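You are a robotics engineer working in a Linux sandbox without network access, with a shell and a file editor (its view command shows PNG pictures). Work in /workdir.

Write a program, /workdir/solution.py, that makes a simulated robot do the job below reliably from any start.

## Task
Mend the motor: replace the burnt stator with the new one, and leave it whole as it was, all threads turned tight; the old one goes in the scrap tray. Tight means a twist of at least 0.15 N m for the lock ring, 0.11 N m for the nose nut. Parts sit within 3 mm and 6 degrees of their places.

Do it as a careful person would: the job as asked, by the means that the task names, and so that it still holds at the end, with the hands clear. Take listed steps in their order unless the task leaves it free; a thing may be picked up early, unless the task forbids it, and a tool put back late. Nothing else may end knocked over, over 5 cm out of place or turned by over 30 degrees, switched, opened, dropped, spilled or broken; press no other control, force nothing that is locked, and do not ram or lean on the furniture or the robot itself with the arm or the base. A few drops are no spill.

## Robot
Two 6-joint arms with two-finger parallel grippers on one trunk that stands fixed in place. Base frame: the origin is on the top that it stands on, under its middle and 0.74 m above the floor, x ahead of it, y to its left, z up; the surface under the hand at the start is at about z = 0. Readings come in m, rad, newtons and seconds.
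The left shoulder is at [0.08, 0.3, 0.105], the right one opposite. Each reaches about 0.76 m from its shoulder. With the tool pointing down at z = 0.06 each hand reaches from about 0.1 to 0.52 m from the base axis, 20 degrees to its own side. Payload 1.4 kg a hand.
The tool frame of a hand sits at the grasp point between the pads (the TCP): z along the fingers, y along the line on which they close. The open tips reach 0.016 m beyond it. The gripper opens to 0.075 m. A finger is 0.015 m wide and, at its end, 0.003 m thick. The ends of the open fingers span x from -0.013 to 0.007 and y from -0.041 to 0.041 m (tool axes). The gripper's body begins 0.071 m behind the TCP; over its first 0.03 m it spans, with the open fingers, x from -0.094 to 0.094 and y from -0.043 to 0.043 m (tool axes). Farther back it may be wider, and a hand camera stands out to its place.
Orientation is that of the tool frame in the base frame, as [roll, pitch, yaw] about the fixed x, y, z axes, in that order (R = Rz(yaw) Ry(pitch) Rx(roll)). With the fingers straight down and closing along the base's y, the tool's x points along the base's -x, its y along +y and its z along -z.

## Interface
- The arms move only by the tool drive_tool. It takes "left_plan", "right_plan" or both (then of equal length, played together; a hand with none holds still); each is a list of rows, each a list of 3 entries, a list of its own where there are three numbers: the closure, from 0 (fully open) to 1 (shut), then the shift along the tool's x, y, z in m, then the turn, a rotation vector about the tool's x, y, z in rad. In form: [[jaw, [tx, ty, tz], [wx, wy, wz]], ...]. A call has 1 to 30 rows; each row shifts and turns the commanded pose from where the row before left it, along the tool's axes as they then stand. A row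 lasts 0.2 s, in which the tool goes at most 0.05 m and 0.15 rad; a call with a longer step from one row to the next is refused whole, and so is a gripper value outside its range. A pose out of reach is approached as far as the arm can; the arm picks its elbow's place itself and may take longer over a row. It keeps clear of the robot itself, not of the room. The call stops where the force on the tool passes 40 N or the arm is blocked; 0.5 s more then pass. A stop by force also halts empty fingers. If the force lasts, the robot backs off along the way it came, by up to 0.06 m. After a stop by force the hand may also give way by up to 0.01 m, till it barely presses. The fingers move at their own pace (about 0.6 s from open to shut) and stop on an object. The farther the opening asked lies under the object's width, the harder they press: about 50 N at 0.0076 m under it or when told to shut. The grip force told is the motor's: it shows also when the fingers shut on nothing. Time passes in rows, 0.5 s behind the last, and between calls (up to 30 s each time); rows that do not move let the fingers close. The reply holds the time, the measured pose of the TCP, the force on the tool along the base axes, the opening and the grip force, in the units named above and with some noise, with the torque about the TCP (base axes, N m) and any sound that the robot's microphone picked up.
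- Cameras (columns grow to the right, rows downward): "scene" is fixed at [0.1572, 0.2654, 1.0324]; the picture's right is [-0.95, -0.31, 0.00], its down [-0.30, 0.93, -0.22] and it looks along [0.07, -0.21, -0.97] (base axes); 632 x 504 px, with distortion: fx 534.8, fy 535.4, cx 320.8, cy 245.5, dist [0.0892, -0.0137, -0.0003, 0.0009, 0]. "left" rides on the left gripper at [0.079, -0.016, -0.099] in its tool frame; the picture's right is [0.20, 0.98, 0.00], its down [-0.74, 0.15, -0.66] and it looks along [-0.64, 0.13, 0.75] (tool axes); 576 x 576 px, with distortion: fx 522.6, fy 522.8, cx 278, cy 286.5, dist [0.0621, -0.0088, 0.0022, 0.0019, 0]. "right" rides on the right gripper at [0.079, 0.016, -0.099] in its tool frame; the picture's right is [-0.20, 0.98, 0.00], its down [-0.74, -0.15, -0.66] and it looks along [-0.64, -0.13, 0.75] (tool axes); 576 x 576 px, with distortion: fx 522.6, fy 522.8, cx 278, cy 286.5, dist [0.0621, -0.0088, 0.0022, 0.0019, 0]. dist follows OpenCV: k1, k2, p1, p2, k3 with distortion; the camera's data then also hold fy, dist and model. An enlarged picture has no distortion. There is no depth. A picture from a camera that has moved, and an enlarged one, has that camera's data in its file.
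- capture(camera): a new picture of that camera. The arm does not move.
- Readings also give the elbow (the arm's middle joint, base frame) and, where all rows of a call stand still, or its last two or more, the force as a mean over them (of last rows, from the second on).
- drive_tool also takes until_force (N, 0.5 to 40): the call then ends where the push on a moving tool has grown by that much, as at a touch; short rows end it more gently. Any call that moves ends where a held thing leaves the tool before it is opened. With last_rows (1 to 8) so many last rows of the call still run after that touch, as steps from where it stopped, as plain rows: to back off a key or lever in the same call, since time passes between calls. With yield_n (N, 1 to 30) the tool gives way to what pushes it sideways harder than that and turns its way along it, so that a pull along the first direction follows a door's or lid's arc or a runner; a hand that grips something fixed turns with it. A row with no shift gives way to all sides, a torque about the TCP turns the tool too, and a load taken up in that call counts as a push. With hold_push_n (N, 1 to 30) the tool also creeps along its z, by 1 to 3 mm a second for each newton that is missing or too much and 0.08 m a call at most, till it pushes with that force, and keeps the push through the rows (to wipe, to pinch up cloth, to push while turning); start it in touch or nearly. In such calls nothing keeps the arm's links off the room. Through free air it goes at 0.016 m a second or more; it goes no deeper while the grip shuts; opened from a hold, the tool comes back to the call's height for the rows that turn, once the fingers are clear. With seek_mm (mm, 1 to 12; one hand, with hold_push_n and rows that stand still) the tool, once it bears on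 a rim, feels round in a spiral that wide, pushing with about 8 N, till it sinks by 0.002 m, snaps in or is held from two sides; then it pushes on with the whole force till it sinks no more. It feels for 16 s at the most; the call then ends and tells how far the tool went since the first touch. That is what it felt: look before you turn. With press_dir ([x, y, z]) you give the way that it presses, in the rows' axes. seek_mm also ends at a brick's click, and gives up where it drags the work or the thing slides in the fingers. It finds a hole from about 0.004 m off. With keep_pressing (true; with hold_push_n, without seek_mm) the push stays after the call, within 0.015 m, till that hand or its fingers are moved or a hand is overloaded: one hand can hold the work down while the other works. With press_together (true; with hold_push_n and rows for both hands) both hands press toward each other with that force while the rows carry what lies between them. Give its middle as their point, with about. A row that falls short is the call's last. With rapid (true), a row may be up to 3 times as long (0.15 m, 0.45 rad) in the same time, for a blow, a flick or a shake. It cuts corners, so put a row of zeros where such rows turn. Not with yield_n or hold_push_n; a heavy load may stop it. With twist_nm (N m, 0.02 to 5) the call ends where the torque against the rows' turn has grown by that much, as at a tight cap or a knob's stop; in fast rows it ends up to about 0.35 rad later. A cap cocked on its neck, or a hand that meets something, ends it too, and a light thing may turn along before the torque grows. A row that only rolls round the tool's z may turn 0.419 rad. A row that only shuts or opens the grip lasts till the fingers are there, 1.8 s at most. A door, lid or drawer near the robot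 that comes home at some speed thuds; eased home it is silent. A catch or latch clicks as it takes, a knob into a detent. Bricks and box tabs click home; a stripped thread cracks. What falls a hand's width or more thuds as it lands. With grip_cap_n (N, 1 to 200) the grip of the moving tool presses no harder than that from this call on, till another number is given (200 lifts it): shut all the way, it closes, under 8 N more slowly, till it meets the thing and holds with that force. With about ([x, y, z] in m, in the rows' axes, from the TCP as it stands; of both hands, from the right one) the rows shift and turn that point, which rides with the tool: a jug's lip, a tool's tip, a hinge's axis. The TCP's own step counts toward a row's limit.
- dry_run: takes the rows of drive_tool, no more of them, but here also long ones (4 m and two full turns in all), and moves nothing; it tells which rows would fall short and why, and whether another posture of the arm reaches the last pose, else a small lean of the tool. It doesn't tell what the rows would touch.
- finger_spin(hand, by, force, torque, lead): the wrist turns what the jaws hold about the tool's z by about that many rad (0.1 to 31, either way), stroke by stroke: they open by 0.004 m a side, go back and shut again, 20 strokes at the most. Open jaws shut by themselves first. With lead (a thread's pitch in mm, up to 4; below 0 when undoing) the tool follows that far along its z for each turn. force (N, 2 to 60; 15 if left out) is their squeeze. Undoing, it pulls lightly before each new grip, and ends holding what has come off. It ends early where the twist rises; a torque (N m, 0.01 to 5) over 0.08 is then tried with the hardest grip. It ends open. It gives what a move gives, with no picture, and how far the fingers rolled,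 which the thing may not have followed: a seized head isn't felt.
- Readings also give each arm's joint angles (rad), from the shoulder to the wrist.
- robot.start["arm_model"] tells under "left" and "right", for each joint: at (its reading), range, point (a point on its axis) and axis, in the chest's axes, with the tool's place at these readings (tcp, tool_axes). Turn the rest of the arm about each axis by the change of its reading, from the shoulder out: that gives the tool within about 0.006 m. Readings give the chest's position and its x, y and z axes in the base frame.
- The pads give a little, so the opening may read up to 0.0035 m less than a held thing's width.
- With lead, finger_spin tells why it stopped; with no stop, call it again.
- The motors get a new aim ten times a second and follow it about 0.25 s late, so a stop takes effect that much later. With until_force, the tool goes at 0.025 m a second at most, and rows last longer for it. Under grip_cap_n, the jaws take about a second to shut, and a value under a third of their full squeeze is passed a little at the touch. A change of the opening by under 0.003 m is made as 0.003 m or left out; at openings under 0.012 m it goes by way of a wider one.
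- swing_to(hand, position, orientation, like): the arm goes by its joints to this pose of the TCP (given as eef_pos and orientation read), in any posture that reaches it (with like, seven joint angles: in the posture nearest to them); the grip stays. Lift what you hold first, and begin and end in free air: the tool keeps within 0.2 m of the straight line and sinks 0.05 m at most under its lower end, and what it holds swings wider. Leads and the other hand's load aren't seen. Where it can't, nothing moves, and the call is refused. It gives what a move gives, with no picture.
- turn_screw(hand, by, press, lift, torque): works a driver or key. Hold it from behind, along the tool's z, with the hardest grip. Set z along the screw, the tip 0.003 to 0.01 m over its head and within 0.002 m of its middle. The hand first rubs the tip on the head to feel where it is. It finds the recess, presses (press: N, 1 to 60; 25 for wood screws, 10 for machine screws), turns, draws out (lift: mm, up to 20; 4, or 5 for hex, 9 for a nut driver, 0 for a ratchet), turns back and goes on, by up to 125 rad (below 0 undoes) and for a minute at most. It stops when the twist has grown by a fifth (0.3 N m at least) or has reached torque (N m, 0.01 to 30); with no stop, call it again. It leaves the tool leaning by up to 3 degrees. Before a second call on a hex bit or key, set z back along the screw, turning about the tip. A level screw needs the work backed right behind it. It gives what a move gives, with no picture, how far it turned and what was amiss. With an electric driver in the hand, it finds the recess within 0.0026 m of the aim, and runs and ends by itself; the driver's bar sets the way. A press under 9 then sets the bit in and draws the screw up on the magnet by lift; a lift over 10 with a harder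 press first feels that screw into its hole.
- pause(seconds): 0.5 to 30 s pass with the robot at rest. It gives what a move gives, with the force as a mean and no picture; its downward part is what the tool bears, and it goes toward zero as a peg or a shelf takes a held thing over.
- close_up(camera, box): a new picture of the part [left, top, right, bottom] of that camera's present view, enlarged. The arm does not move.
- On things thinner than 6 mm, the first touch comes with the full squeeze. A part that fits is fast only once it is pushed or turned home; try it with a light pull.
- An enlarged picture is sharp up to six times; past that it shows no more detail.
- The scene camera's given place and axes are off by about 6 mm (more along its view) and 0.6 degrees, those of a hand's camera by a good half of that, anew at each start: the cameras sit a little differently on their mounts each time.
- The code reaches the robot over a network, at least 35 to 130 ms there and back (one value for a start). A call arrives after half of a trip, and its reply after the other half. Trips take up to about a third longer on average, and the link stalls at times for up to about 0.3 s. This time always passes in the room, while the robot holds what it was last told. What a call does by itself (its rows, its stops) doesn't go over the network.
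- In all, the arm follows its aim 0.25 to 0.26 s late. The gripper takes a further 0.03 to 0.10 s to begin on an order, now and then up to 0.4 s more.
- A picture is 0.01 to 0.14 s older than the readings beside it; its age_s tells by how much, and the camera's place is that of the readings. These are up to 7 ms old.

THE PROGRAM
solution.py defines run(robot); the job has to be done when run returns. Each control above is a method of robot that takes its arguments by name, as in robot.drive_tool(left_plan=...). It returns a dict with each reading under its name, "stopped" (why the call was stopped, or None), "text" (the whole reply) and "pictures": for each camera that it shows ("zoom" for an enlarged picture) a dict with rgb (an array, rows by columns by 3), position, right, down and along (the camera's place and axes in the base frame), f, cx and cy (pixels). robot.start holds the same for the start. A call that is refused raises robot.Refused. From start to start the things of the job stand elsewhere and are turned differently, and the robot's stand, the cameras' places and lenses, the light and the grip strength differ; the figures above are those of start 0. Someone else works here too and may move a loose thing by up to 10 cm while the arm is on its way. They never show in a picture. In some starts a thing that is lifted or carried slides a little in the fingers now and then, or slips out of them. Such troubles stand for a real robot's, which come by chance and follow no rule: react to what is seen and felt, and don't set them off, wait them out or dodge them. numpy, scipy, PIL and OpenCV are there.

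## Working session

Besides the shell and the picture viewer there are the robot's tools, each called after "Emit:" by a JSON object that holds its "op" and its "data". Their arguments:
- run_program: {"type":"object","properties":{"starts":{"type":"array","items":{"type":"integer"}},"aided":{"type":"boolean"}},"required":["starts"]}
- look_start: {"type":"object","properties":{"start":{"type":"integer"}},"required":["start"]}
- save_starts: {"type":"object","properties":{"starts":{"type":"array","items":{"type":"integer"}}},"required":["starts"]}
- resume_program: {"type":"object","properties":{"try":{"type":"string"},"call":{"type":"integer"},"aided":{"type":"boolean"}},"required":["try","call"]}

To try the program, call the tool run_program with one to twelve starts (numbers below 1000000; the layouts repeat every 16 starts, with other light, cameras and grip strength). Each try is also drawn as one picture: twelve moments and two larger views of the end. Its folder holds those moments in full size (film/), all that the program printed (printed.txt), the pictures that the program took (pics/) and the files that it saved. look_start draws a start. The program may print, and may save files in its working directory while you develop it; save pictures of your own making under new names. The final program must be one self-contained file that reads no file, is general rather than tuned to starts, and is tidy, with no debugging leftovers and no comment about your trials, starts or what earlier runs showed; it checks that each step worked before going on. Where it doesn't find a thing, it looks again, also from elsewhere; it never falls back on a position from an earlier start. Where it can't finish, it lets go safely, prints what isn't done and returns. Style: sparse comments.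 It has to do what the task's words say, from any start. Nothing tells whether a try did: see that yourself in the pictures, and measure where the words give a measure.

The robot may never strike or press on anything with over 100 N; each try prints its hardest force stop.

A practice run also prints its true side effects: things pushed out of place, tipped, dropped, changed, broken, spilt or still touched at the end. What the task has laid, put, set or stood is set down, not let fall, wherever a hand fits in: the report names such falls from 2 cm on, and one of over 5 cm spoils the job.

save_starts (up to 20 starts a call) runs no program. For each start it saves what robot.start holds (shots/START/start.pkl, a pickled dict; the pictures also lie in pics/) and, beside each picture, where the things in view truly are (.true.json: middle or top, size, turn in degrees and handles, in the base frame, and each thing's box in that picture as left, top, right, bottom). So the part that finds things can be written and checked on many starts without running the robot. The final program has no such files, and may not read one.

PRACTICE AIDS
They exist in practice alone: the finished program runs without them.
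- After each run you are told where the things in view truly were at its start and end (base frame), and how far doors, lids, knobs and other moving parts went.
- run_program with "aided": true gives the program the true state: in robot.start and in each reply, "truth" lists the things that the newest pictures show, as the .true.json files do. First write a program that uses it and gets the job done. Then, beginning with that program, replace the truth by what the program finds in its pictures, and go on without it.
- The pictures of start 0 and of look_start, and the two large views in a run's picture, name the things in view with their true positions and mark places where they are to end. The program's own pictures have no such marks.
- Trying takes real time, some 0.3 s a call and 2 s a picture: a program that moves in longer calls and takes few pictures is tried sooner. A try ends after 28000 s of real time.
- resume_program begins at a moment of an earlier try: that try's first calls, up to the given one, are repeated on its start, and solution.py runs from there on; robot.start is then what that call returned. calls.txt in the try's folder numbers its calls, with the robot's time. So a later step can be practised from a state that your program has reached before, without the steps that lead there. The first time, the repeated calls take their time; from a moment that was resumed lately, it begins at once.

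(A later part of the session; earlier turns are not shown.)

```bash
cd /workdir && sed -n 1,400p src/40_job.py
```

```text
# ---------------------------------------------------------------- what stands on the table

LEANS = np.arange(-6, 9) * 0.075
ANY_LEAN = {lean: abs(lean) for lean in np.arange(-9, 12) * 0.075}
ROLLS = np.arange(-10, 11) * 0.195
FIRM, HARD = 35, 200
TRAY_FLOOR = 4 * MM
APPROACH = 45 * MM


def is_upright(pose):
    return pose[2, 2] > np.cos(0.1)


def opening(kind):
    return min(OPEN, 2 * kind.radius + 20 * MM)


def masked(view, things):
    view = copy.copy(view)
    for kind, pose in things:
        view.hidden = view.hidden | covered(view, kind.bulk, pose)
    return view


def pick_pose(kind, pose, yaw, lean, shallow):
    """Tool pose for taking a loose part, with the fingertips at its foot or just past its middle."""
    if kind is PROPELLER:
        yaw += wrap(bearing(pose[:2, 0]) - yaw, np.pi)
    centre, low = middle(kind, pose), lowest(kind, pose) + 0.8 * MM
    if not shallow:
        return grip_pose(centre[:2], low + (kind.tips - 0.8 * MM) * (kind is BELL), yaw, lean)
    tool = hand_down((0, 0), 0, yaw, lean)
    tool = shifted(tool, centre - apply(tool, [0, 0, TIP - 4.5 * MM]))
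    return shifted(tool, UP * max(low - 0.5 * MM - apply(tool, FINGER[:, 0])[:, 2].min(), 0))


class Bench:
    """What is known of the things on the table."""
    MAP = cells(0.32) + [0.22, 0.32, 0]

    def __init__(self, hand):
        self.hand = hand
        self.stack = {kind: kind.seat for kind in (NUT, WASHER, PROPELLER, BELL, SPACER, RING, OLD)}
        self.places = {}
        self.either_way = {WASHER, PROPELLER, SPACER, RING, OLD, NEW}
        self.tray = self.leaflet = None
        self.blades, self.wiring = 0.0, -1
        self.bare = np.zeros(self.MAP.shape[:2], bool)

    @property
    def axis(self):
        return self.hand.motor[:2, 3]

    def fixtures(self):
        return [(kind, self.hand.motor @ frame(X * x * self.wiring)) for kind, x in ((PLUG, 62 * MM), (WIRES, 39 * MM))]

    def things(self, but):
        stacked = {kind: flat(self.axis, self.blades, z) for kind, z in {BASE: 0, **self.stack}.items()}
        return self.fixtures() + [(kind, pose) for kind, pose in {**self.places, **stacked}.items() if kind is not but]

    def note(self, kind, pose):
        """Record where a loose part lies. If its ends look alike but differ, it is still the same way up."""
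        tracked = kind.two_way and kind not in self.either_way and kind in self.places
        self.places[kind] = upside_down(kind, pose) if tracked and pose[:3, 2] @ self.places[kind][:3, 2] < 0 else pose
        return self.places[kind]

    def as_gripped(self, kind, pose, tool):
        """A part that fits either way up is taken to have its foot toward the fingertips."""
        return upside_down(kind, pose) if kind in self.either_way and pose[:3, 2] @ tool[:3, 2] > 0 else pose

    def solids(self, but):
        """Upright prisms: pose, half sides, corner radius and height."""
        motor = self.hand.motor
        solids = [(motor, PLATE[:2], 0, PLATE[2]), (motor, 0, 4 * MM, SHAFT_TIP)]
        for kind, pose in self.things(but):
            centre = middle(kind, pose)
            outline = BLADES if kind is PROPELLER else (0, kind.radius)
            solids.append((flat(centre, bearing(pose[:2, 0])), *outline, 2 * centre[2] - lowest(kind, pose)))
        return solids

    def in_tray(self, points):
        """How far the points lie inside the tray's rim."""
        if self.tray is None:
            return -1.0
        return -beyond(apply(inverse(self.tray), points), TRAY.half, TRAY.radius)

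    def off_leaflet(self, points):
        """How far the points lie before or beside the leaflet's sloping face."""
        if self.leaflet is None:
            return np.ones(1)
        x, y, z = apply(inverse(self.leaflet), points).T
        return np.maximum(abs(x) - 0.215, 0.342 * z - 0.94 * (y + LEAFLET.half[1]))

    def under_blades(self, kind, point, spare=5 * MM):
        """Whether a part that goes on after the propeller would lie under it here."""
        local = apply(inverse(flat(self.axis, self.blades)), point)
        return kind in (WASHER, NUT) and beyond(local, *BLADES) < kind.radius + spare

    def clearance(self, points, but=None, floor=-1.0):
        """The least distance from the points to anything that rises above floor."""
        z = points[:, 2]
        gaps = [np.maximum(beyond(apply(inverse(pose), points), half, radius), z - top)
                for pose, half, radius, top in self.solids(but) if top > floor + 4 * MM]
        gaps.append(np.maximum(abs(self.in_tray(points) - 3 * MM) - 4 * MM, z - 25 * MM))
        return min(np.min(gaps), self.off_leaflet(points).min())

    def floors(self, kind, spot, eye):
        """Heights at which a part that shows at this spot may rest: on the table, or on or against a thing."""
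        floors = np.arange(-4 * MM, SHAFT_TIP, 4 * MM)
        points = eye + (spot - eye) * (floors[:, None] + kind.patch.level - eye[2]) / (spot - eye)[2]
        borne = (floors < 5 * MM) | (self.in_tray(points) > -kind.radius) & (floors < 25 * MM)
        for pose, half, radius, top in self.solids(kind):
            borne |= (beyond(apply(inverse(pose), points), half, radius) < kind.radius) & (floors < top + 10 * MM)
        return floors[borne]

    def without_known(self, view, but):
        """The view with the held part masked, and every other thing whose place is known."""
        hand = self.hand
        return masked(view, self.things(but) + ([(hand.held, hand.pose @ hand.hold)] if hand.held else []))

    def sight(self, kind, view, near, reach):
        """The pose of a loose part, or of the tray, within reach of a place in this view; None if it is not there."""
        clean = self.without_known(view, kind)
        if kind is TRAY:
            return next(iter(TRAY.find([clean], near, reach, HALF_TURN)), None)
        found = []
        # A part that lies on another one shows only in the whole view, where a stranger is sooner taken for it.
        for seen, doubt in ((clean, 0), (masked(view, self.fixtures()), 0.1)):
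            for worth, pose in self.likenesses(kind, seen, near, reach):
                found.append((worth - doubt, pose))
                if worth - doubt > 0.72:
                    break
            worth, pose = max(found, key=first, default=(0, None))
            if worth > 0.45:
                return self.along_blades([view], pose) if kind is PROPELLER else pose
        return None

    def likenesses(self, kind, view, near, reach):
        """Merit and pose of what looks like the part, first where it was last seen."""
        edges = Edges(view)
        if kind in self.places:
            known = self.places[kind]
            spread = [3 * MM] * 3 + [0.01 if is_upright(known) else 0.05] * 3
            match, pose = edges.fit(kind, [shifted(known, UP * z) for z in (-3 * MM, 0, 3 * MM)], lattice(X, Y, 10 * MM), spread)
            yield merit(view, kind, match, pose) + (0 if is_upright(known) else 0.15), pose
        for spot in kind.patch.find([view], near, reach, HALF_TURN if kind is PROPELLER else (0.0,), count=3):
            spot = shifted(spot, UP * kind.patch.level)
            if self.off_leaflet(spot[:3, 3]) > 0:
                yield edges.lying(kind, spot, self.floors(kind, spot[:3, 3], view.pose[:3, 3]))

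    @staticmethod
    def along_blades(views, pose, swing=6):
        """The propeller's pose with its x axis turned onto the blades."""
        yaw = bearing(pose[:2, 0])
        found = PROPELLER.patch.find(views, pose[:2, 3], CELL / 4, yaw + np.arange(-swing, swing + 0.1) * DEG, pose[2, 3])
        return pose @ frame(R=turn(UP * (bearing(found[0][:2, 0]) - yaw))) if found else pose

    def hide_shaft(self, view, kind, foot):
        """Mask the stretch of the shaft that stands out of a part."""
        top = foot + kind.height
        for radius, end in ((4.2 * MM, SHAFT_TIP), (7.6 * MM, SLEEVE_TOP)):
            if top < end:
                view.hidden |= covered(view, lathe([(radius, top + MM), (radius, end)]), self.hand.motor)
        return view

    def level_on_shaft(self, kind, view):
        """The height of the part's foot if this view shows it on the shaft, else None."""
        self.hide_shaft(view, kind, kind.seat + 2 * MM)
        rises = UP * np.arange(-2 * MM, SHAFT_TIP + MM - kind.seat, MM / 3)[:, None]
        match, pose = Edges(view).fit(kind, [flat(self.axis, 0, kind.seat)], rises, [0.2 * MM, 0.2 * MM, MM] + [0.005] * 3)
        least, fill = (0.25, 0.15) if kind.vivid else (0.45, 0.3)
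        return pose[2, 3] if match > least and colour_shares(view, kind, pose)[0] > fill else None

    def still_bare(self, view, kind, pose):
        """Whether this view shows only mat where the part is to stand; if not, the map is put right."""
        mat, seen = laid_flat([self.without_known(view, kind)], is_mat, self.MAP)
        near = norm((self.MAP - middle(kind, pose))[..., :2], 2) < kind.radius + 15 * MM
        taken = near & (cv2.blur(seen - mat, (3, 3)) > 0.9)
        self.bare &= ~taken
        return not taken.any()

    def free_spots(self, kind, rolls, now):
        """Places and hand yaws for laying a part on bare mat, those near the motor and the present roll first."""
        room = ndimage.distance_transform_edt(np.pad(self.bare, 1))[1:-1, 1:-1] * CELL
        spots = [(self.hand.chain.base + r * heading(az), az + roll, abs(roll - now))
                 for r in np.arange(0.2, 0.38, 0.02) for az in np.arange(-0.9, 1.3, 0.07) for roll in rolls]
        for xy, yaw, _ in sorted(spots, key=lambda spot: norm(spot[0] - self.axis) + 0.04 * spot[2]):
            points = spine(kind, flat(xy, yaw)) * [1, 1, 0]
            index = np.clip(np.round((points - self.MAP[0, 0])[:, :2] / CELL), 0, len(room) - 1).astype(int)
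            if room[tuple(index.T)].min() > kind.radius + 30 * MM and self.clearance(points, kind) > kind.radius + 35 * MM:
                if not self.under_blades(kind, points[0], 35 * MM):
                    yield xy, yaw


# ---------------------------------------------------------------- the job

NEAR_SWEEP = [(0.19, az, 0.19, 0, 0.2) for az in (0.8, 0.4, 0, -0.4, -0.8, -1.15)]
FAR_SWEEP = [(0.25, az, 0.24, 0, 0.5) for az in (-1.1, -0.7, -0.3, 0.1, 0.5, 0.9)]
INNER_SWEEP = [(0.19, az, 0.15, roll, 0) for az, roll in ((0.4, 1.5), (0.4, -1.5), (-0.4, -1.5), (-1.1, -1.5))]
SEARCHES = [(0.68, (0, 0.8, -0.8, 1.5, -1.5), True), (0.62, (1.5, 0.8, -0.8), False), (0.5, (-1.5, -0.8, 0.8), True)]


class Job:
    def __init__(self, robot):
        self.robot, self.hand = robot, Hand(robot)
        self.bench = Bench(self.hand)
        self.scene_shift = np.zeros(3)
        self.yaws = {}
        self.misses = 0
        self.todo = [('take off', kind) for kind in self.bench.stack]
        self.todo += [('lay out', kind) for kind in self.bench.stack if kind is not OLD]
        self.todo += [('put on', kind) for kind in (NEW, RING, SPACER, BELL, PROPELLER, WASHER, NUT)]

    def mend(self, leave=0):
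        while len(self.todo) > leave:
            verb, kind = self.todo[0]
            self.persist(self.put_on if verb == 'put on' else self.take_off, kind)
            self.todo.pop(0)

    def make_room(self, kind):
        """Move what keeps the fingers from a part: its neighbours, or the propeller's blades over it."""
        bench, leave = self.bench, len(self.todo)
        hidden = kind not in bench.places or bench.under_blades(kind, middle(kind, bench.places[kind]), 40 * MM)
        above = [part for part in (WASHER, PROPELLER) if hidden and part in bench.stack]
        loose = [part for part in bench.places if part not in (kind, OLD)] + [kind]
        self.todo[:0] = [*(('take off', part) for part in above), *(('lay out', part) for part in loose),
                         *(('put on', part) for part in above[::-1])]
        self.mend(leave)

    def persist(self, step, kind):
        for attempt in range(12):
            try:
                if self.hand.held and kind not in self.bench.stack:
                    if step == self.put_on and attempt % 2 == 0:
                        self.park(kind)
                elif attempt:
                    self.recover(kind)
                return step(kind)
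            except Mishap as mishap:
                reason = str(mishap)
        raise Trouble(reason)

    def recover(self, kind):
        """Find out where the part is after a mishap."""
        hand, bench = self.hand, self.bench
        here = hand.pose[:2, 3]
        hand.open(opening(kind))
        if kind in bench.stack or norm(here - bench.axis) < 0.05:
            if self.inspect(kind, above=SHAFT_TIP + 10 * MM):
                return
        self.search(kind, bench.places[kind][:2, 3] if kind in bench.places else here)

    def retire(self):
        """Put down what is held and take the hand clear."""
        hand = self.hand
        kind = hand.held
        try:
            if kind and kind not in self.bench.stack:
                self.park(kind)
        except (Mishap, Trouble):
            pass
        hand.open(OPEN)
        hand.travel(hand_down(hand.chain.base + [0.26, 0], 0.15, 0))

    # -- looking round

    def scene(self):
        view = View(self.robot.capture(camera='scene')['pictures']['scene'])
        view.pose = shifted(view.given, self.scene_shift)
        return view

    def sweep(self, lookouts):
        hand = self.hand
        for r, az, z, roll, lean in lookouts:
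            pose = self.choose([hand_down(hand.chain.base + r * heading(az), z, az + roll, lean)], OPEN, rise=0)
            if pose is not None:
                hand.travel(pose)
                yield hand.look()

    def watch(self, xy, rolls):
        """A view from above a place, or None if the arm cannot get there."""
        hand, az = self.hand, self.hand.azimuth(xy)
        poses = (backed(grip_pose(xy - short * heading(az + roll), 0, az + roll, lean), z)
                 for z, short in ((0.124, 0.025), (0.09, 0.01)) for roll in rolls for lean in (0, 0.15, 0.3, 0.45, -0.2))
        pose = self.choose(poses, hand.width, rise=0)
        if pose is None:
            return None
        hand.travel(pose)
        return hand.look()

    def survey(self):
        hand, bench = self.hand, self.bench
        scene, views, seated = self.scene(), [], False
        for lookouts in (NEAR_SWEEP, FAR_SWEEP, INNER_SWEEP):
            views += self.sweep(lookouts)
            seated = seated or hand.learn_seat(views)
            close = seated and (self.find_motor([scene]) or self.find_motor(views))
            if close:
                break
        else:
            raise Trouble('the fingertips or the motor cannot be made out')
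        for view in views + close:
            view.pose = hand.camera(view, hand.state)
        yaw = hand.state[hand.MOTOR][2]
        for plate in PLATE_PATCH.find([scene], bench.axis, 0.03, [yaw]):
            self.scene_shift = hand.motor[:3, 3] - plate[:3, 3]
            scene.pose = shifted(scene.given, self.scene_shift)
        views += close + [scene]
        bench.blades = bearing(bench.along_blades(views[:-1], flat(bench.axis, yaw, PROPELLER.seat), 90)[:2, 0])
        plug = cells(8 * MM) + [60 * MM, 0, 15 * MM]
        bench.wiring = min((-1, 1), key=lambda side: laid_flat(views[:-1], is_navy, apply(hand.motor, plug * [side, 1, 1]))[0].sum())
        bench.bare = cv2.blur(laid_flat(views, is_mat, bench.MAP)[0], (3, 3)) > 0.25
        bench.leaflet = next(iter(LEAFLET.find(views, (0.48, 0), 0.25, np.arange(-200, -40, 4) * DEG)), None)
        bench.tray = next(iter(TRAY.find(views, (0.25, 0.05), 0.3, HALF_TURN)), None)
        self.search(NEW, next(iter(self.spots(NEW, views)), None))

    def find_motor(self, views):
        """Close views of the motor's plate that agree with each other; none if it is not found."""
        hand = self.hand
        for plate in PLATE_PATCH.find(views, hand.chain.base + 0.33 * heading(-0.4), 0.25, HALF_TURN, count=2):
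            before, close = (hand.state.copy(), hand.cov), []
            for roll in (0, -0.9, 0.9, 0):
                view = self.watch(plate[:2, 3], [roll])
                if view and not close:
                    guess = plate_near(view, plate)
                    hand.state[hand.MOTOR] = *guess[:2, 3], bearing(guess[:2, 0])
                if view and hand.learn_plate(view, rough=True):
                    close, plate = close + [view], hand.motor
            if len(close) > 1:
                return close
            hand.state, hand.cov = before
        return []

    def spots(self, kind, views):
        """Places within the arm's reach where the views show the colour and size of a thing."""
        patch, base = TRAY if kind is TRAY else kind.patch, self.hand.chain.base
        yaws = HALF_TURN[::3] if kind in (TRAY, PROPELLER) else (0.0,)
        found = (pose[:3, 3] for pose in patch.find(views, base + [0.15, -0.1], 0.45, yaws, count=6))
        return [at[:2] for at in found if 0.09 < norm(at[:2] - base) < 0.55 and self.bench.off_leaflet(at) > 0][:3]

    def guesses(self, kind, near, mask):
        if near is not None:
            yield near
        for view in itertools.chain([None], self.sweep(NEAR_SWEEP + FAR_SWEEP + INNER_SWEEP), [None]):
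            view = view or self.scene()
            yield from self.spots(kind, [self.bench.without_known(view, kind) if mask else masked(view, self.bench.fixtures())])

    def search(self, kind, near=None):
        """Look for a loose part or the tray until it is seen from above. One that the blades may hide has to wait."""
        bench = self.bench
        may_hide = kind in (WASHER, NUT) and PROPELLER in bench.stack
        for least, rolls, mask in SEARCHES[:1 if may_hide else None]:
            tried = []
            for guess in self.guesses(kind, near, mask):
                if all(norm(guess - xy) > 15 * MM for xy in tried):
                    tried.append(guess)
                    if self.look_for(kind, guess, rolls, least):
                        return
        bench.places.pop(kind, None)
        if not may_hide:
            raise Trouble('the %s cannot be found' % ('scrap tray' if kind is TRAY else kind.name))

    def look_for(self, kind, guess, rolls, least):
        bench = self.bench
        view = self.watch(guess, rolls)
        pose = view and bench.sight(kind, view, guess, 0.12)
        if pose is None:
            return False
        if kind is TRAY:
            bench.tray = pose
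            return True
        self.yaws[kind] = hand_yaw(self.hand.pose)
        if not is_upright(pose) or self.closely(kind, view, pose)[0] + kind.ragged < 0.62:
            merits, pose = self.study(kind, view, pose)
            if merits[0] < least or merits[:2][-1] < least - 0.2:
                return False
        bench.note(kind, pose)
        return True

    def study(self, kind, view, pose):
        """The merits and the pose of a part that may have tumbled, from views on several sides."""
        bench, centre = self.bench, middle(kind, pose)
        views = [view] + [self.watch(centre[:2], rolls) for rolls in ((-1.5, -0.8), (0, 0.4, -0.4), (1.5, 0.8))]
        pairs = [(view, bench.without_known(view, kind)) for view in views if view]
        on_another = np.mean([clean.sample(clean.project(centre[None]), clean.hidden) != 0 for _, clean in pairs]) > 0.6
        tilts = np.arange(4 if kind is PROPELLER else 9 if kind.two_way else 11) * np.pi / 16
        merits, pose = tumbled([Edges(pair[not on_another]) for pair in pairs], kind, flat(centre, bearing(pose[:2, 0]), centre[2]),
                               bench.floors(kind, centre, view.pose[:3, 3]), [*tilts] + [np.pi] * (kind is BELL), 0.16, 5 * MM)
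        return merits, bench.along_blades([view for view, _ in pairs], pose) if kind is PROPELLER else pose

    def closely(self, kind, view, pose):
        """The match and the pose of a loose part in an enlarged picture."""
        spread = [2 * MM] * 3 + [0.01 if is_upright(pose) else 0.05] * 3
        return Edges(self.hand.zoom(view, kind, pose)).sharpen(kind, pose, spread)

    def choose(self, poses, width, but=None, floor=-1.0, rise=APPROACH, least=2 * MM):
        """The first of the tool poses that is clear of everything and within reach; tight fits come last."""
```

```bash
cd /workdir && sed -n 401,802p src/40_job.py
```

```text
        hand, points, tight = self.hand, hand_points(width), []

        def reachable(pose):
            return hand.margin(pose) > (0.1 if rise else 0.02) and hand.can_reach(pose, rise)

        for pose in poses:
            at = apply(pose, points)
            body = at[points[:, 2] < -0.06]
            room = self.bench.clearance(np.vstack([at, body + (backed(pose, rise) - pose)[:3, 3]]), but, floor)
            room = min(room, 2 * body[:, 2].min() - 2 * MM)
            if least < room <= 12 * MM:
                tight.append((-room, pose))
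            elif room > 12 * MM and reachable(pose):
                return pose
        return next((pose for _, pose in sorted(tight, key=first) if reachable(pose)), None)

    # -- on the table

    def fetch(self, kind):
        """Pick a part up so that it can go on the shaft; one that lies badly is first stood on a better spot."""
        leans = {lean: cost for cost, _, lean in reversed(self.shaft_grips(kind))}
        for _ in range(5):
            pose = self.bench.places.get(kind)
            if pose is not None and is_upright(pose) and self.pick(kind, leans):
                return
            if pose is None or not self.pick(kind, ANY_LEAN):
                self.make_room(kind)
                raise Mishap('the %s lies out of reach' % kind.name)
            self.park(kind)
        raise Mishap('the %s cannot be stood upright' % kind.name)

    def pick(self, kind, leans):
        """Take a loose part with one of the leans, which come with their costs. False if no grip is possible."""
        hand, bench = self.hand, self.bench
        pose = bench.places[kind]
        if PROPELLER in bench.stack and bench.under_blades(kind, middle(kind, pose)):
            return False
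        az, options = hand.azimuth(pose[:2, 3]), []
        for yaw, lean, shallow in itertools.product(az + ROLLS, leans, (False, True) if is_upright(pose) else (True,)):
            tool = pick_pose(kind, pose, yaw, lean, shallow)
            _, askew, upward = (inverse(tool) @ bench.as_gripped(kind, pose, tool))[:3, 2]
            cost = leans[lean] + 0.1 * abs(wrap(hand_yaw(tool) - self.yaws.get(kind, az))) + 2 * shallow
            if abs(askew) < 0.4 and abs(wrap(hand_yaw(tool) - yaw)) < 0.1:
                options.append((cost + (0 if is_upright(pose) else 6 * upward + 3 * abs(askew)), tool, yaw, lean, shallow))
        if abs(hand.width - opening(kind)) > 3 * MM:
            hand.open(opening(kind))
        tool = self.choose((option[1] for option in sorted(options, key=first)), opening(kind), kind, lowest(kind, pose),
                           least=-2 * MM if leans is ANY_LEAN else 2 * MM)
        if tool is None:
            return False
        grip = next(option[2:] for option in options if option[1] is tool)
        for rise, go in ((APPROACH, hand.travel), (0.012, hand.move)):
            go(backed(tool, rise))
            view = hand.look()
            seen = bench.sight(kind, view, middle(kind, pose)[:2], 0.02)
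            if seen is None or abs(seen[:3, 2] @ pose[:3, 2]) < 0.9 or norm(middle(kind, seen) - middle(kind, pose)) > 15 * MM:
                raise Mishap('the %s is not where it was' % kind.name)
            if rise < 0.02:
                match, sharp = self.closely(kind, view, seen)
                seen = sharp if match > 0.3 else seen
            pose = bench.note(kind, seen)
            tool = pick_pose(kind, pose, *grip)
        hand.come_down(tool, (6 * MM, 2.5 * MM, 0))
        hand.shut(kind, bench.as_gripped(kind, pose, hand.pose), FIRM)
        del bench.places[kind]
        hand.shift(UP * 12 * MM, step=0.01)
        return True

    def rest_pose(self, xy, floor, yaw, lean):
        """Tool pose at which the held part, or else a fingertip, just touches the floor at xy."""
        hand = self.hand
        tool = hand_down((0, 0), 0, yaw, lean)
        low = min(lowest(hand.held, tool @ hand.hold), apply(tool, FINGER[:, 0])[:, 2].min() + 0.5 * MM)
        return shifted(tool, np.r_[xy - middle(hand.held, tool @ hand.hold)[:2], floor - low])

    def park(self, kind):
        """Stand the held part on bare mat. If it cannot be righted yet, lay it so that the next grip can."""
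        hand = self.hand
        lean = next(lean for lean in hand.lean - np.sign(hand.lean) * np.arange(3) * np.pi / 2 if abs(lean) < 1.2)
        rolls = (-1.5, 1.5) if abs(hand.lean) > 0.65 else ROLLS[::2]
        poses = (self.rest_pose(xy, 0, yaw, np.clip(lean, -most, most))
                 for most in (0.8, 0.73, 0.65, 0.5) for xy, yaw in self.bench.free_spots(kind, rolls, hand.stance(hand.pose)[3]))
        tool = self.choose(poses, opening(kind))
        if tool is None:
            raise Trouble('there is no room for the ' + kind.name)
        hand.travel(backed(tool, APPROACH))
        if not self.bench.still_bare(hand.look(), kind, tool @ hand.hold):
            raise Mishap('something lies in the way')
        self.set_down(kind, tool, opening(kind))

    def scrap(self, kind):
        hand, bench = self.hand, self.bench
        width, lean = 2 * kind.radius + 12 * MM, wrap(hand.lean, np.pi / 2)
        options = sorted((abs(tip) + 0.1 * abs(roll), roll, tip) for roll in ROLLS for tip in (0, 0.15, 0.3, -0.15, -0.3))
        if bench.tray is None:
            self.search(TRAY)
        for _ in range(4):
            xy = bench.tray[:2, 3]
            poses = (self.rest_pose(xy, TRAY_FLOOR, hand.azimuth(xy) + roll, lean + tip) for _, roll, tip in options)
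            tool = self.choose(poses, width)
            if tool is None:
                raise Trouble('the scrap tray is out of reach')
            hand.travel(backed(tool, APPROACH))
            tray = bench.sight(TRAY, hand.look(), xy, 0.03)
            if tray is None:
                self.search(TRAY, xy)
                continue
            bench.tray = tray
            if norm(tray[:2, 3] - xy) < 7 * MM:
                break
        else:
            raise Mishap('the scrap tray is not where it was')
        self.set_down(kind, tool, width)
        hand.dropped = False
        if bench.sight(TRAY, hand.look(), xy, 0.01) is None:
            self.search(TRAY, xy)
            self.search(kind, xy)
        if not self.lies_well(kind):
            raise Mishap('the %s is not in the tray' % kind.name)

    def set_down(self, kind, tool, width):
        """Lower the held part until it bears, let go and see that it stands there."""
        hand, bench = self.hand, self.bench
        hand.travel(shifted(tool, UP * 12 * MM))
        for step in np.array([14, 4, 4, 4]) * MM:
            if hand.shift(UP * -step, step=0.005) > 2 * MM - step:
                break
        pose = hand.pose @ hand.hold
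        if hand.pose[2, 3] - tool[2, 3] > 10 * MM:
            bench.bare[norm(bench.MAP - pose[:3, 3], 2) < 0.05] = False
            raise Mishap('something lies in the way')
        hand.drive([hand.read])
        hand.open(width)
        bench.places[kind], self.yaws[kind] = pose, hand_yaw(tool)
        hand.move(backed(hand.pose, kind.height + 0.02))
        seen = bench.sight(kind, hand.look(), middle(kind, pose)[:2], 0.02)
        if seen is None:
            raise Mishap('the %s did not stay where it was put' % kind.name)
        bench.note(kind, seen)

    # -- on the shaft

    def within_reach(self, kind, z, rolls, lean):
        axis = self.bench.axis
        return all(self.hand.margin(grip_pose(axis, z + kind.tips, self.hand.azimuth(axis) + roll, lean)) > 0.06 for roll in rolls)

    def stroke(self, kind, lean):
        """How far the hand can turn a threaded part to either side."""
        z = kind.seat + kind.turns * PITCH + 5 * MM
        return next((half for half in np.arange(1.95, 0.5, -0.15) if self.within_reach(kind, z, np.array([1, -1, 0, 0.5]) * half, lean)), 0)

    def shaft_grips(self, kind, leans=LEANS):
        """Cost, roll and lean of the grips with which a part can go up and down the shaft, the cheapest first."""
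        blades = wrap(self.bench.blades - self.hand.azimuth(self.bench.axis), np.pi)
        rolls = (blades, blades - np.sign(blades) * np.pi) if kind is PROPELLER else (0, 1.5, -1.5)
        grips = []
        for lean in leans:
            roll = next((roll for roll in rolls if self.within_reach(kind, SHAFT_TIP + 12 * MM, [roll], lean)), None)
            half = self.stroke(kind, lean) if kind.turns and roll is not None else 2
            if roll is not None and half:
                grips.append((abs(lean) + 0.05 * abs(roll) + 2 - half, roll, lean))
        return sorted(grips)

    def inspect(self, kind, grip=None, above=0.0):
        """Look at the part on the shaft from just above, with open fingers. False if it is not there."""
        hand, bench = self.hand, self.bench
        if grip is None:
            grips = self.shaft_grips(kind)
            if not grips:
                raise Trouble('the motor is out of reach')
            grip = grips[0][1:]
        if abs(hand.width - opening(kind)) > 3 * MM:
            hand.open(opening(kind))
        for rise in (8 * MM, 20 * MM):
            z = max(kind.seat + kind.height, above) + rise
            hand.travel(grip_pose(bench.axis, z, hand.azimuth(bench.axis) + grip[0], grip[1]))
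            view = hand.look()
            hand.learn_plate(view)
            level = bench.level_on_shaft(kind, view)
            if level is not None:
                bench.places.pop(kind, None)
                bench.stack[kind] = kind.seat if level < kind.seat + 2 * MM else level
                return True
        bench.stack.pop(kind, None)
        return False

    def grasp(self, kind, force, roll=None):
        """Close on a part on the shaft, from just above it or after a stroke."""
        hand, bench = self.hand, self.bench
        az, z = hand.azimuth(bench.axis), bench.stack[kind]
        now, lean = wrap(hand_yaw(hand.pose) - az), LEANS[abs(LEANS + hand.stance(hand.pose)[5]).argmin()]
        if roll is None:
            roll = now
        else:
            rolls = np.linspace(now, roll, int(abs(roll - now) / 0.27) + 2)
            hand.move(*(grip_pose(bench.axis, z + kind.tips + 4 * MM, az + a, lean) for a in rolls), swing=0.3, rest=1, rapid=True)
            hand.learn_plate(hand.look())
        hand.come_down(grip_pose(bench.axis, z + kind.tips, az + roll, lean), (6 * MM, 2.5 * MM, 0) if roll == now else (0,))
        hand.shut(kind, flat(bench.axis, az + roll, z), force)

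    def twirl(self, roll, bias, **options):
        """Turn the held part along its thread to this roll, bearing up or down by bias. True if it came tight."""
        hand, axis = self.hand, self.bench.axis
        az, foot = hand.azimuth(axis), hand.foot
        now = wrap(hand_yaw(hand.pose) - az)
        rolls = np.linspace(now, roll, int(abs(roll - now) / 0.14) + 2)[1:]
        poses = (hand.carry_pose(axis, foot + bias + (a - now) / (2 * np.pi) * PITCH, az + a) for a in rolls)
        tight = hand.drive([hand.as_read(pose) for pose in poses], **options)
        kind = hand.held
        level = self.bench.stack[kind] + (wrap(hand_yaw(hand.pose) - az) - now) / (2 * np.pi) * PITCH
        self.bench.stack[kind] = np.clip(level, kind.seat, kind.seat + kind.turns * PITCH)
        return tight

    def comes_away(self, foot):
        """Pull lightly at the held part: whether it rises clear of the height that its thread would keep it at."""
        hand = self.hand
        hand.shift(UP * (foot + 12 * MM - hand.foot - (hand.aim - hand.read)[2, 3]), step=0.006)
        if hand.foot > foot + 4 * MM:
            return True
        hand.drive([hand.read])
        return False

    def lies_well(self, kind):
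        """Whether a part that has come off may stay where it is."""
        bench, pose = self.bench, self.bench.places[kind]
        in_tray = bench.in_tray(middle(kind, pose)) > 15 * MM
        if kind is OLD:
            return in_tray and not self.hand.dropped
        free = not in_tray and bench.clearance(spine(kind, pose), kind) > kind.radius + 20 * MM
        return free and is_upright(pose) and not bench.under_blades(kind, middle(kind, pose), 30 * MM)

    def take_off(self, kind):
        hand, bench = self.hand, self.bench
        if kind in bench.stack:
            if not self.inspect(kind):
                raise Mishap('the %s is not on the shaft' % kind.name)
            if kind.turns:
                self.unscrew(kind)
            else:
                self.grasp(kind, FIRM)
            del bench.stack[kind]
            yaw = hand_yaw(hand.pose)
            hand.move(*(hand.carry_pose(bench.axis, z, yaw) for z in np.linspace(hand.foot, SHAFT_TIP + 12 * MM, 4)[1:]), step=0.015)
        elif not hand.held:
            if kind not in bench.places and PROPELLER not in bench.stack:
                self.search(kind)
            if kind not in bench.places or self.lies_well(kind):
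                return
            if not self.pick(kind, ANY_LEAN):
                if kind is OLD and bench.in_tray(middle(kind, bench.places[kind])) < 15 * MM:
                    raise Mishap('the %s lies out of reach' % kind.name)
                return
        if kind is OLD:
            return self.scrap(kind)
        self.park(kind)
        for _ in range(3):
            if is_upright(bench.places[kind]) or not self.pick(kind, ANY_LEAN):
                break
            self.park(kind)

    def unscrew(self, kind):
        hand = self.hand
        half = self.stroke(kind, -hand.stance(hand.pose)[5])
        for _ in range(int(kind.turns * np.pi / half) + 5):
            self.grasp(kind, HARD, -half)
            foot = hand.foot + half / np.pi * PITCH
            self.twirl(half, 2 * MM)
            if self.comes_away(foot):
                return
            hand.open(opening(kind))
        raise Trouble('the %s does not come off' % kind.name)

    def put_on(self, kind):
        hand, bench = self.hand, self.bench
        start = kind.seat + kind.turns * PITCH
        if kind not in bench.stack:
            if not hand.held:
                self.fetch(kind)
            self.offer(kind)
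        elif bench.stack[kind] > start + 2 * MM:
            self.grasp(kind, FIRM)
            self.press(start)
        if kind.turns:
            self.screw_on(kind)
        elif hand.held:
            hand.drive([hand.read])
        grip = wrap(hand_yaw(hand.pose) - hand.azimuth(bench.axis)), -hand.stance(hand.pose)[5]
        hand.open(opening(kind))
        if not self.inspect(kind, grip) or bench.stack[kind] != kind.seat:
            raise Mishap('the %s is not home' % kind.name)

    def measure(self):
        """See where the shaft is and how the part sits in the fingers."""
        hand, kind = self.hand, self.hand.held
        view = hand.look()
        hand.learn_plate(view)
        tool, foot = hand.pose, hand.foot
        pose, axes, edges = tool @ hand.hold, tool[:3, :3], Edges(self.bench.hide_shaft(view, kind, foot))
        # The fingers mirror in the nut and blur its width, and with it its distance: it is taken to slide only along them.
        free = kind is not NUT
        spread = [2 * MM if free else 0.2 * MM, MM, 2 * MM, 0.01, 0.03, 0.01]
        poses = [nudged(pose, np.r_[axes[:, 1] * y, axes[:, 1] * tilt * free]) for y in (0, -MM, MM) for tilt in (0, -0.1, 0.1)]
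        pose = edges.fit(kind, poses, lattice(axes[:, 0] * (1 if free else 0.1), axes[:, 2], 7 * MM, 0.7 * MM), spread, axes)[1]
        edges = Edges(self.bench.hide_shaft(hand.zoom(view, kind, pose), kind, foot))
        match, pose = edges.sharpen(kind, pose, spread, axes, 4 * free, np.arange(-3, 4) * 0.025)
        if match > 0.35:
            hand.hold = inverse(tool) @ pose

    def offer(self, kind):
        """Slide the held part down the shaft, to its seat or to the start of its thread."""
        hand, bench = self.hand, self.bench
        grips = self.shaft_grips(kind, [hand.lean]) if abs(hand.lean) < 0.7 else []
        if not grips:
            self.park(kind)
            raise Mishap('the %s needs another grip' % kind.name)
        roll = grips[0][1]
        if kind.turns:
            rolls = np.arange(self.stroke(kind, hand.lean), 0, -0.15)
            roll = next((a for a in rolls if self.within_reach(kind, SHAFT_TIP + 10 * MM, [a], hand.lean)), roll)
        yaw = hand.azimuth(bench.axis) + roll
        if kind is PROPELLER:
            yaw -= wrap(bearing((hand.pose @ hand.hold)[:2, 0]) - hand_yaw(hand.pose), np.pi)
        lean = hand.lean
        hand.travel(hand.carry_pose(bench.axis, SHAFT_TIP + 10 * MM, yaw))
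        self.measure()
        if abs(hand.lean - lean) > 0.1:
            raise Mishap('the %s has turned in the fingers' % kind.name)
        if kind.mouth < SHAFT_TIP:
            hand.come_down(hand.carry_pose(bench.axis, SHAFT_TIP, yaw), [3 * MM])
            hand.move(hand.carry_pose(bench.axis, kind.mouth + 10 * MM, yaw), step=0.012)
            self.measure()
        hand.come_down(hand.carry_pose(bench.axis, kind.mouth, yaw), (6 * MM, 3.5 * MM, 1.5 * MM))
        start = kind.seat + kind.turns * PITCH
        if kind is NUT:
            # Its thread starts too near the tip to tell by height; the first turn shows whether it is on.
            hand.bear_down(9 * MM)
            hand.feel_round(2.5 * MM, 4.5 * MM)
        else:
            self.press(start)
        bench.stack[kind] = start

    def press(self, z):
        """Ease the held part down the shaft to height z; where it catches, feel round for the way in."""
        hand, radii = self.hand, [2.5 * MM, 4 * MM, 5.5 * MM]
        while hand.foot > z + MM:
            before = hand.foot
            hand.bear_down(np.clip(before - z + 5 * MM, 8 * MM, 11 * MM))
            if hand.foot > max(before - 3 * MM, z + MM):
                if not radii:
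                    raise Mishap('the %s does not go down the shaft' % hand.held.name)
                hand.feel_round(radii.pop(0))
                if hand.foot < z + 2.5 * MM:
                    return

    def screw_on(self, kind):
        hand, bench = self.hand, self.bench
        half, fresh = self.stroke(kind, -hand.stance(hand.pose)[5]), hand.held
        if not half:
            raise Mishap('the hand cannot turn here')
        for _ in range(int(kind.turns * np.pi / half) + 5):
            if not hand.held:
                self.grasp(kind, FIRM, half)
            tight = self.twirl(-half, -4 * MM if fresh else -2 * MM, twist_nm=kind.twist + 0.04)
            if fresh and self.comes_away(hand.foot):
                del bench.stack[kind]
                self.misses += 1
                if kind.two_way and self.misses % 2 == 0:
                    # The ring looks the same from both ends, but its thread takes only one way up.
                    bench.either_way.discard(kind)
                    hand.hold = upside_down(kind, hand.hold)
                raise Mishap('the thread of the %s did not catch' % kind.name)
            fresh = False
            hand.drive([hand.read])
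            hand.open(opening(kind))
            if tight and self.tighten(kind):
                return
        raise Trouble('the %s does not come tight' % kind.name)

    def tighten(self, kind):
        """Wind the part up against its seat to about twice the twist asked for. False if it turns freely."""
        hand, axis = self.hand, self.bench.axis
        self.grasp(kind, HARD, 0.4)
        yaw, foot = hand_yaw(hand.pose), hand.foot
        for angle in np.arange(0.025, 0.6, 0.025):
            hand.drive([hand.as_read(hand.carry_pose(axis, foot, yaw - angle))], rest=2)
            if hand.twist > 2 * kind.twist + 0.02:
                return True
        hand.open(opening(kind))
        return False


def run(robot):
    job = Job(robot)
    try:
        job.survey()
        job.mend()
    except (Mishap, Trouble, robot.Refused) as trouble:
        print('Stopped: %s. Not done: %s.' % (trouble, ', '.join('%s the %s' % (verb, kind.name) for verb, kind in job.todo)))
    try:
        job.retire()
    except (Mishap, robot.Refused) as trouble:
        print('The hand is not drawn back: %s.' % trouble)
```

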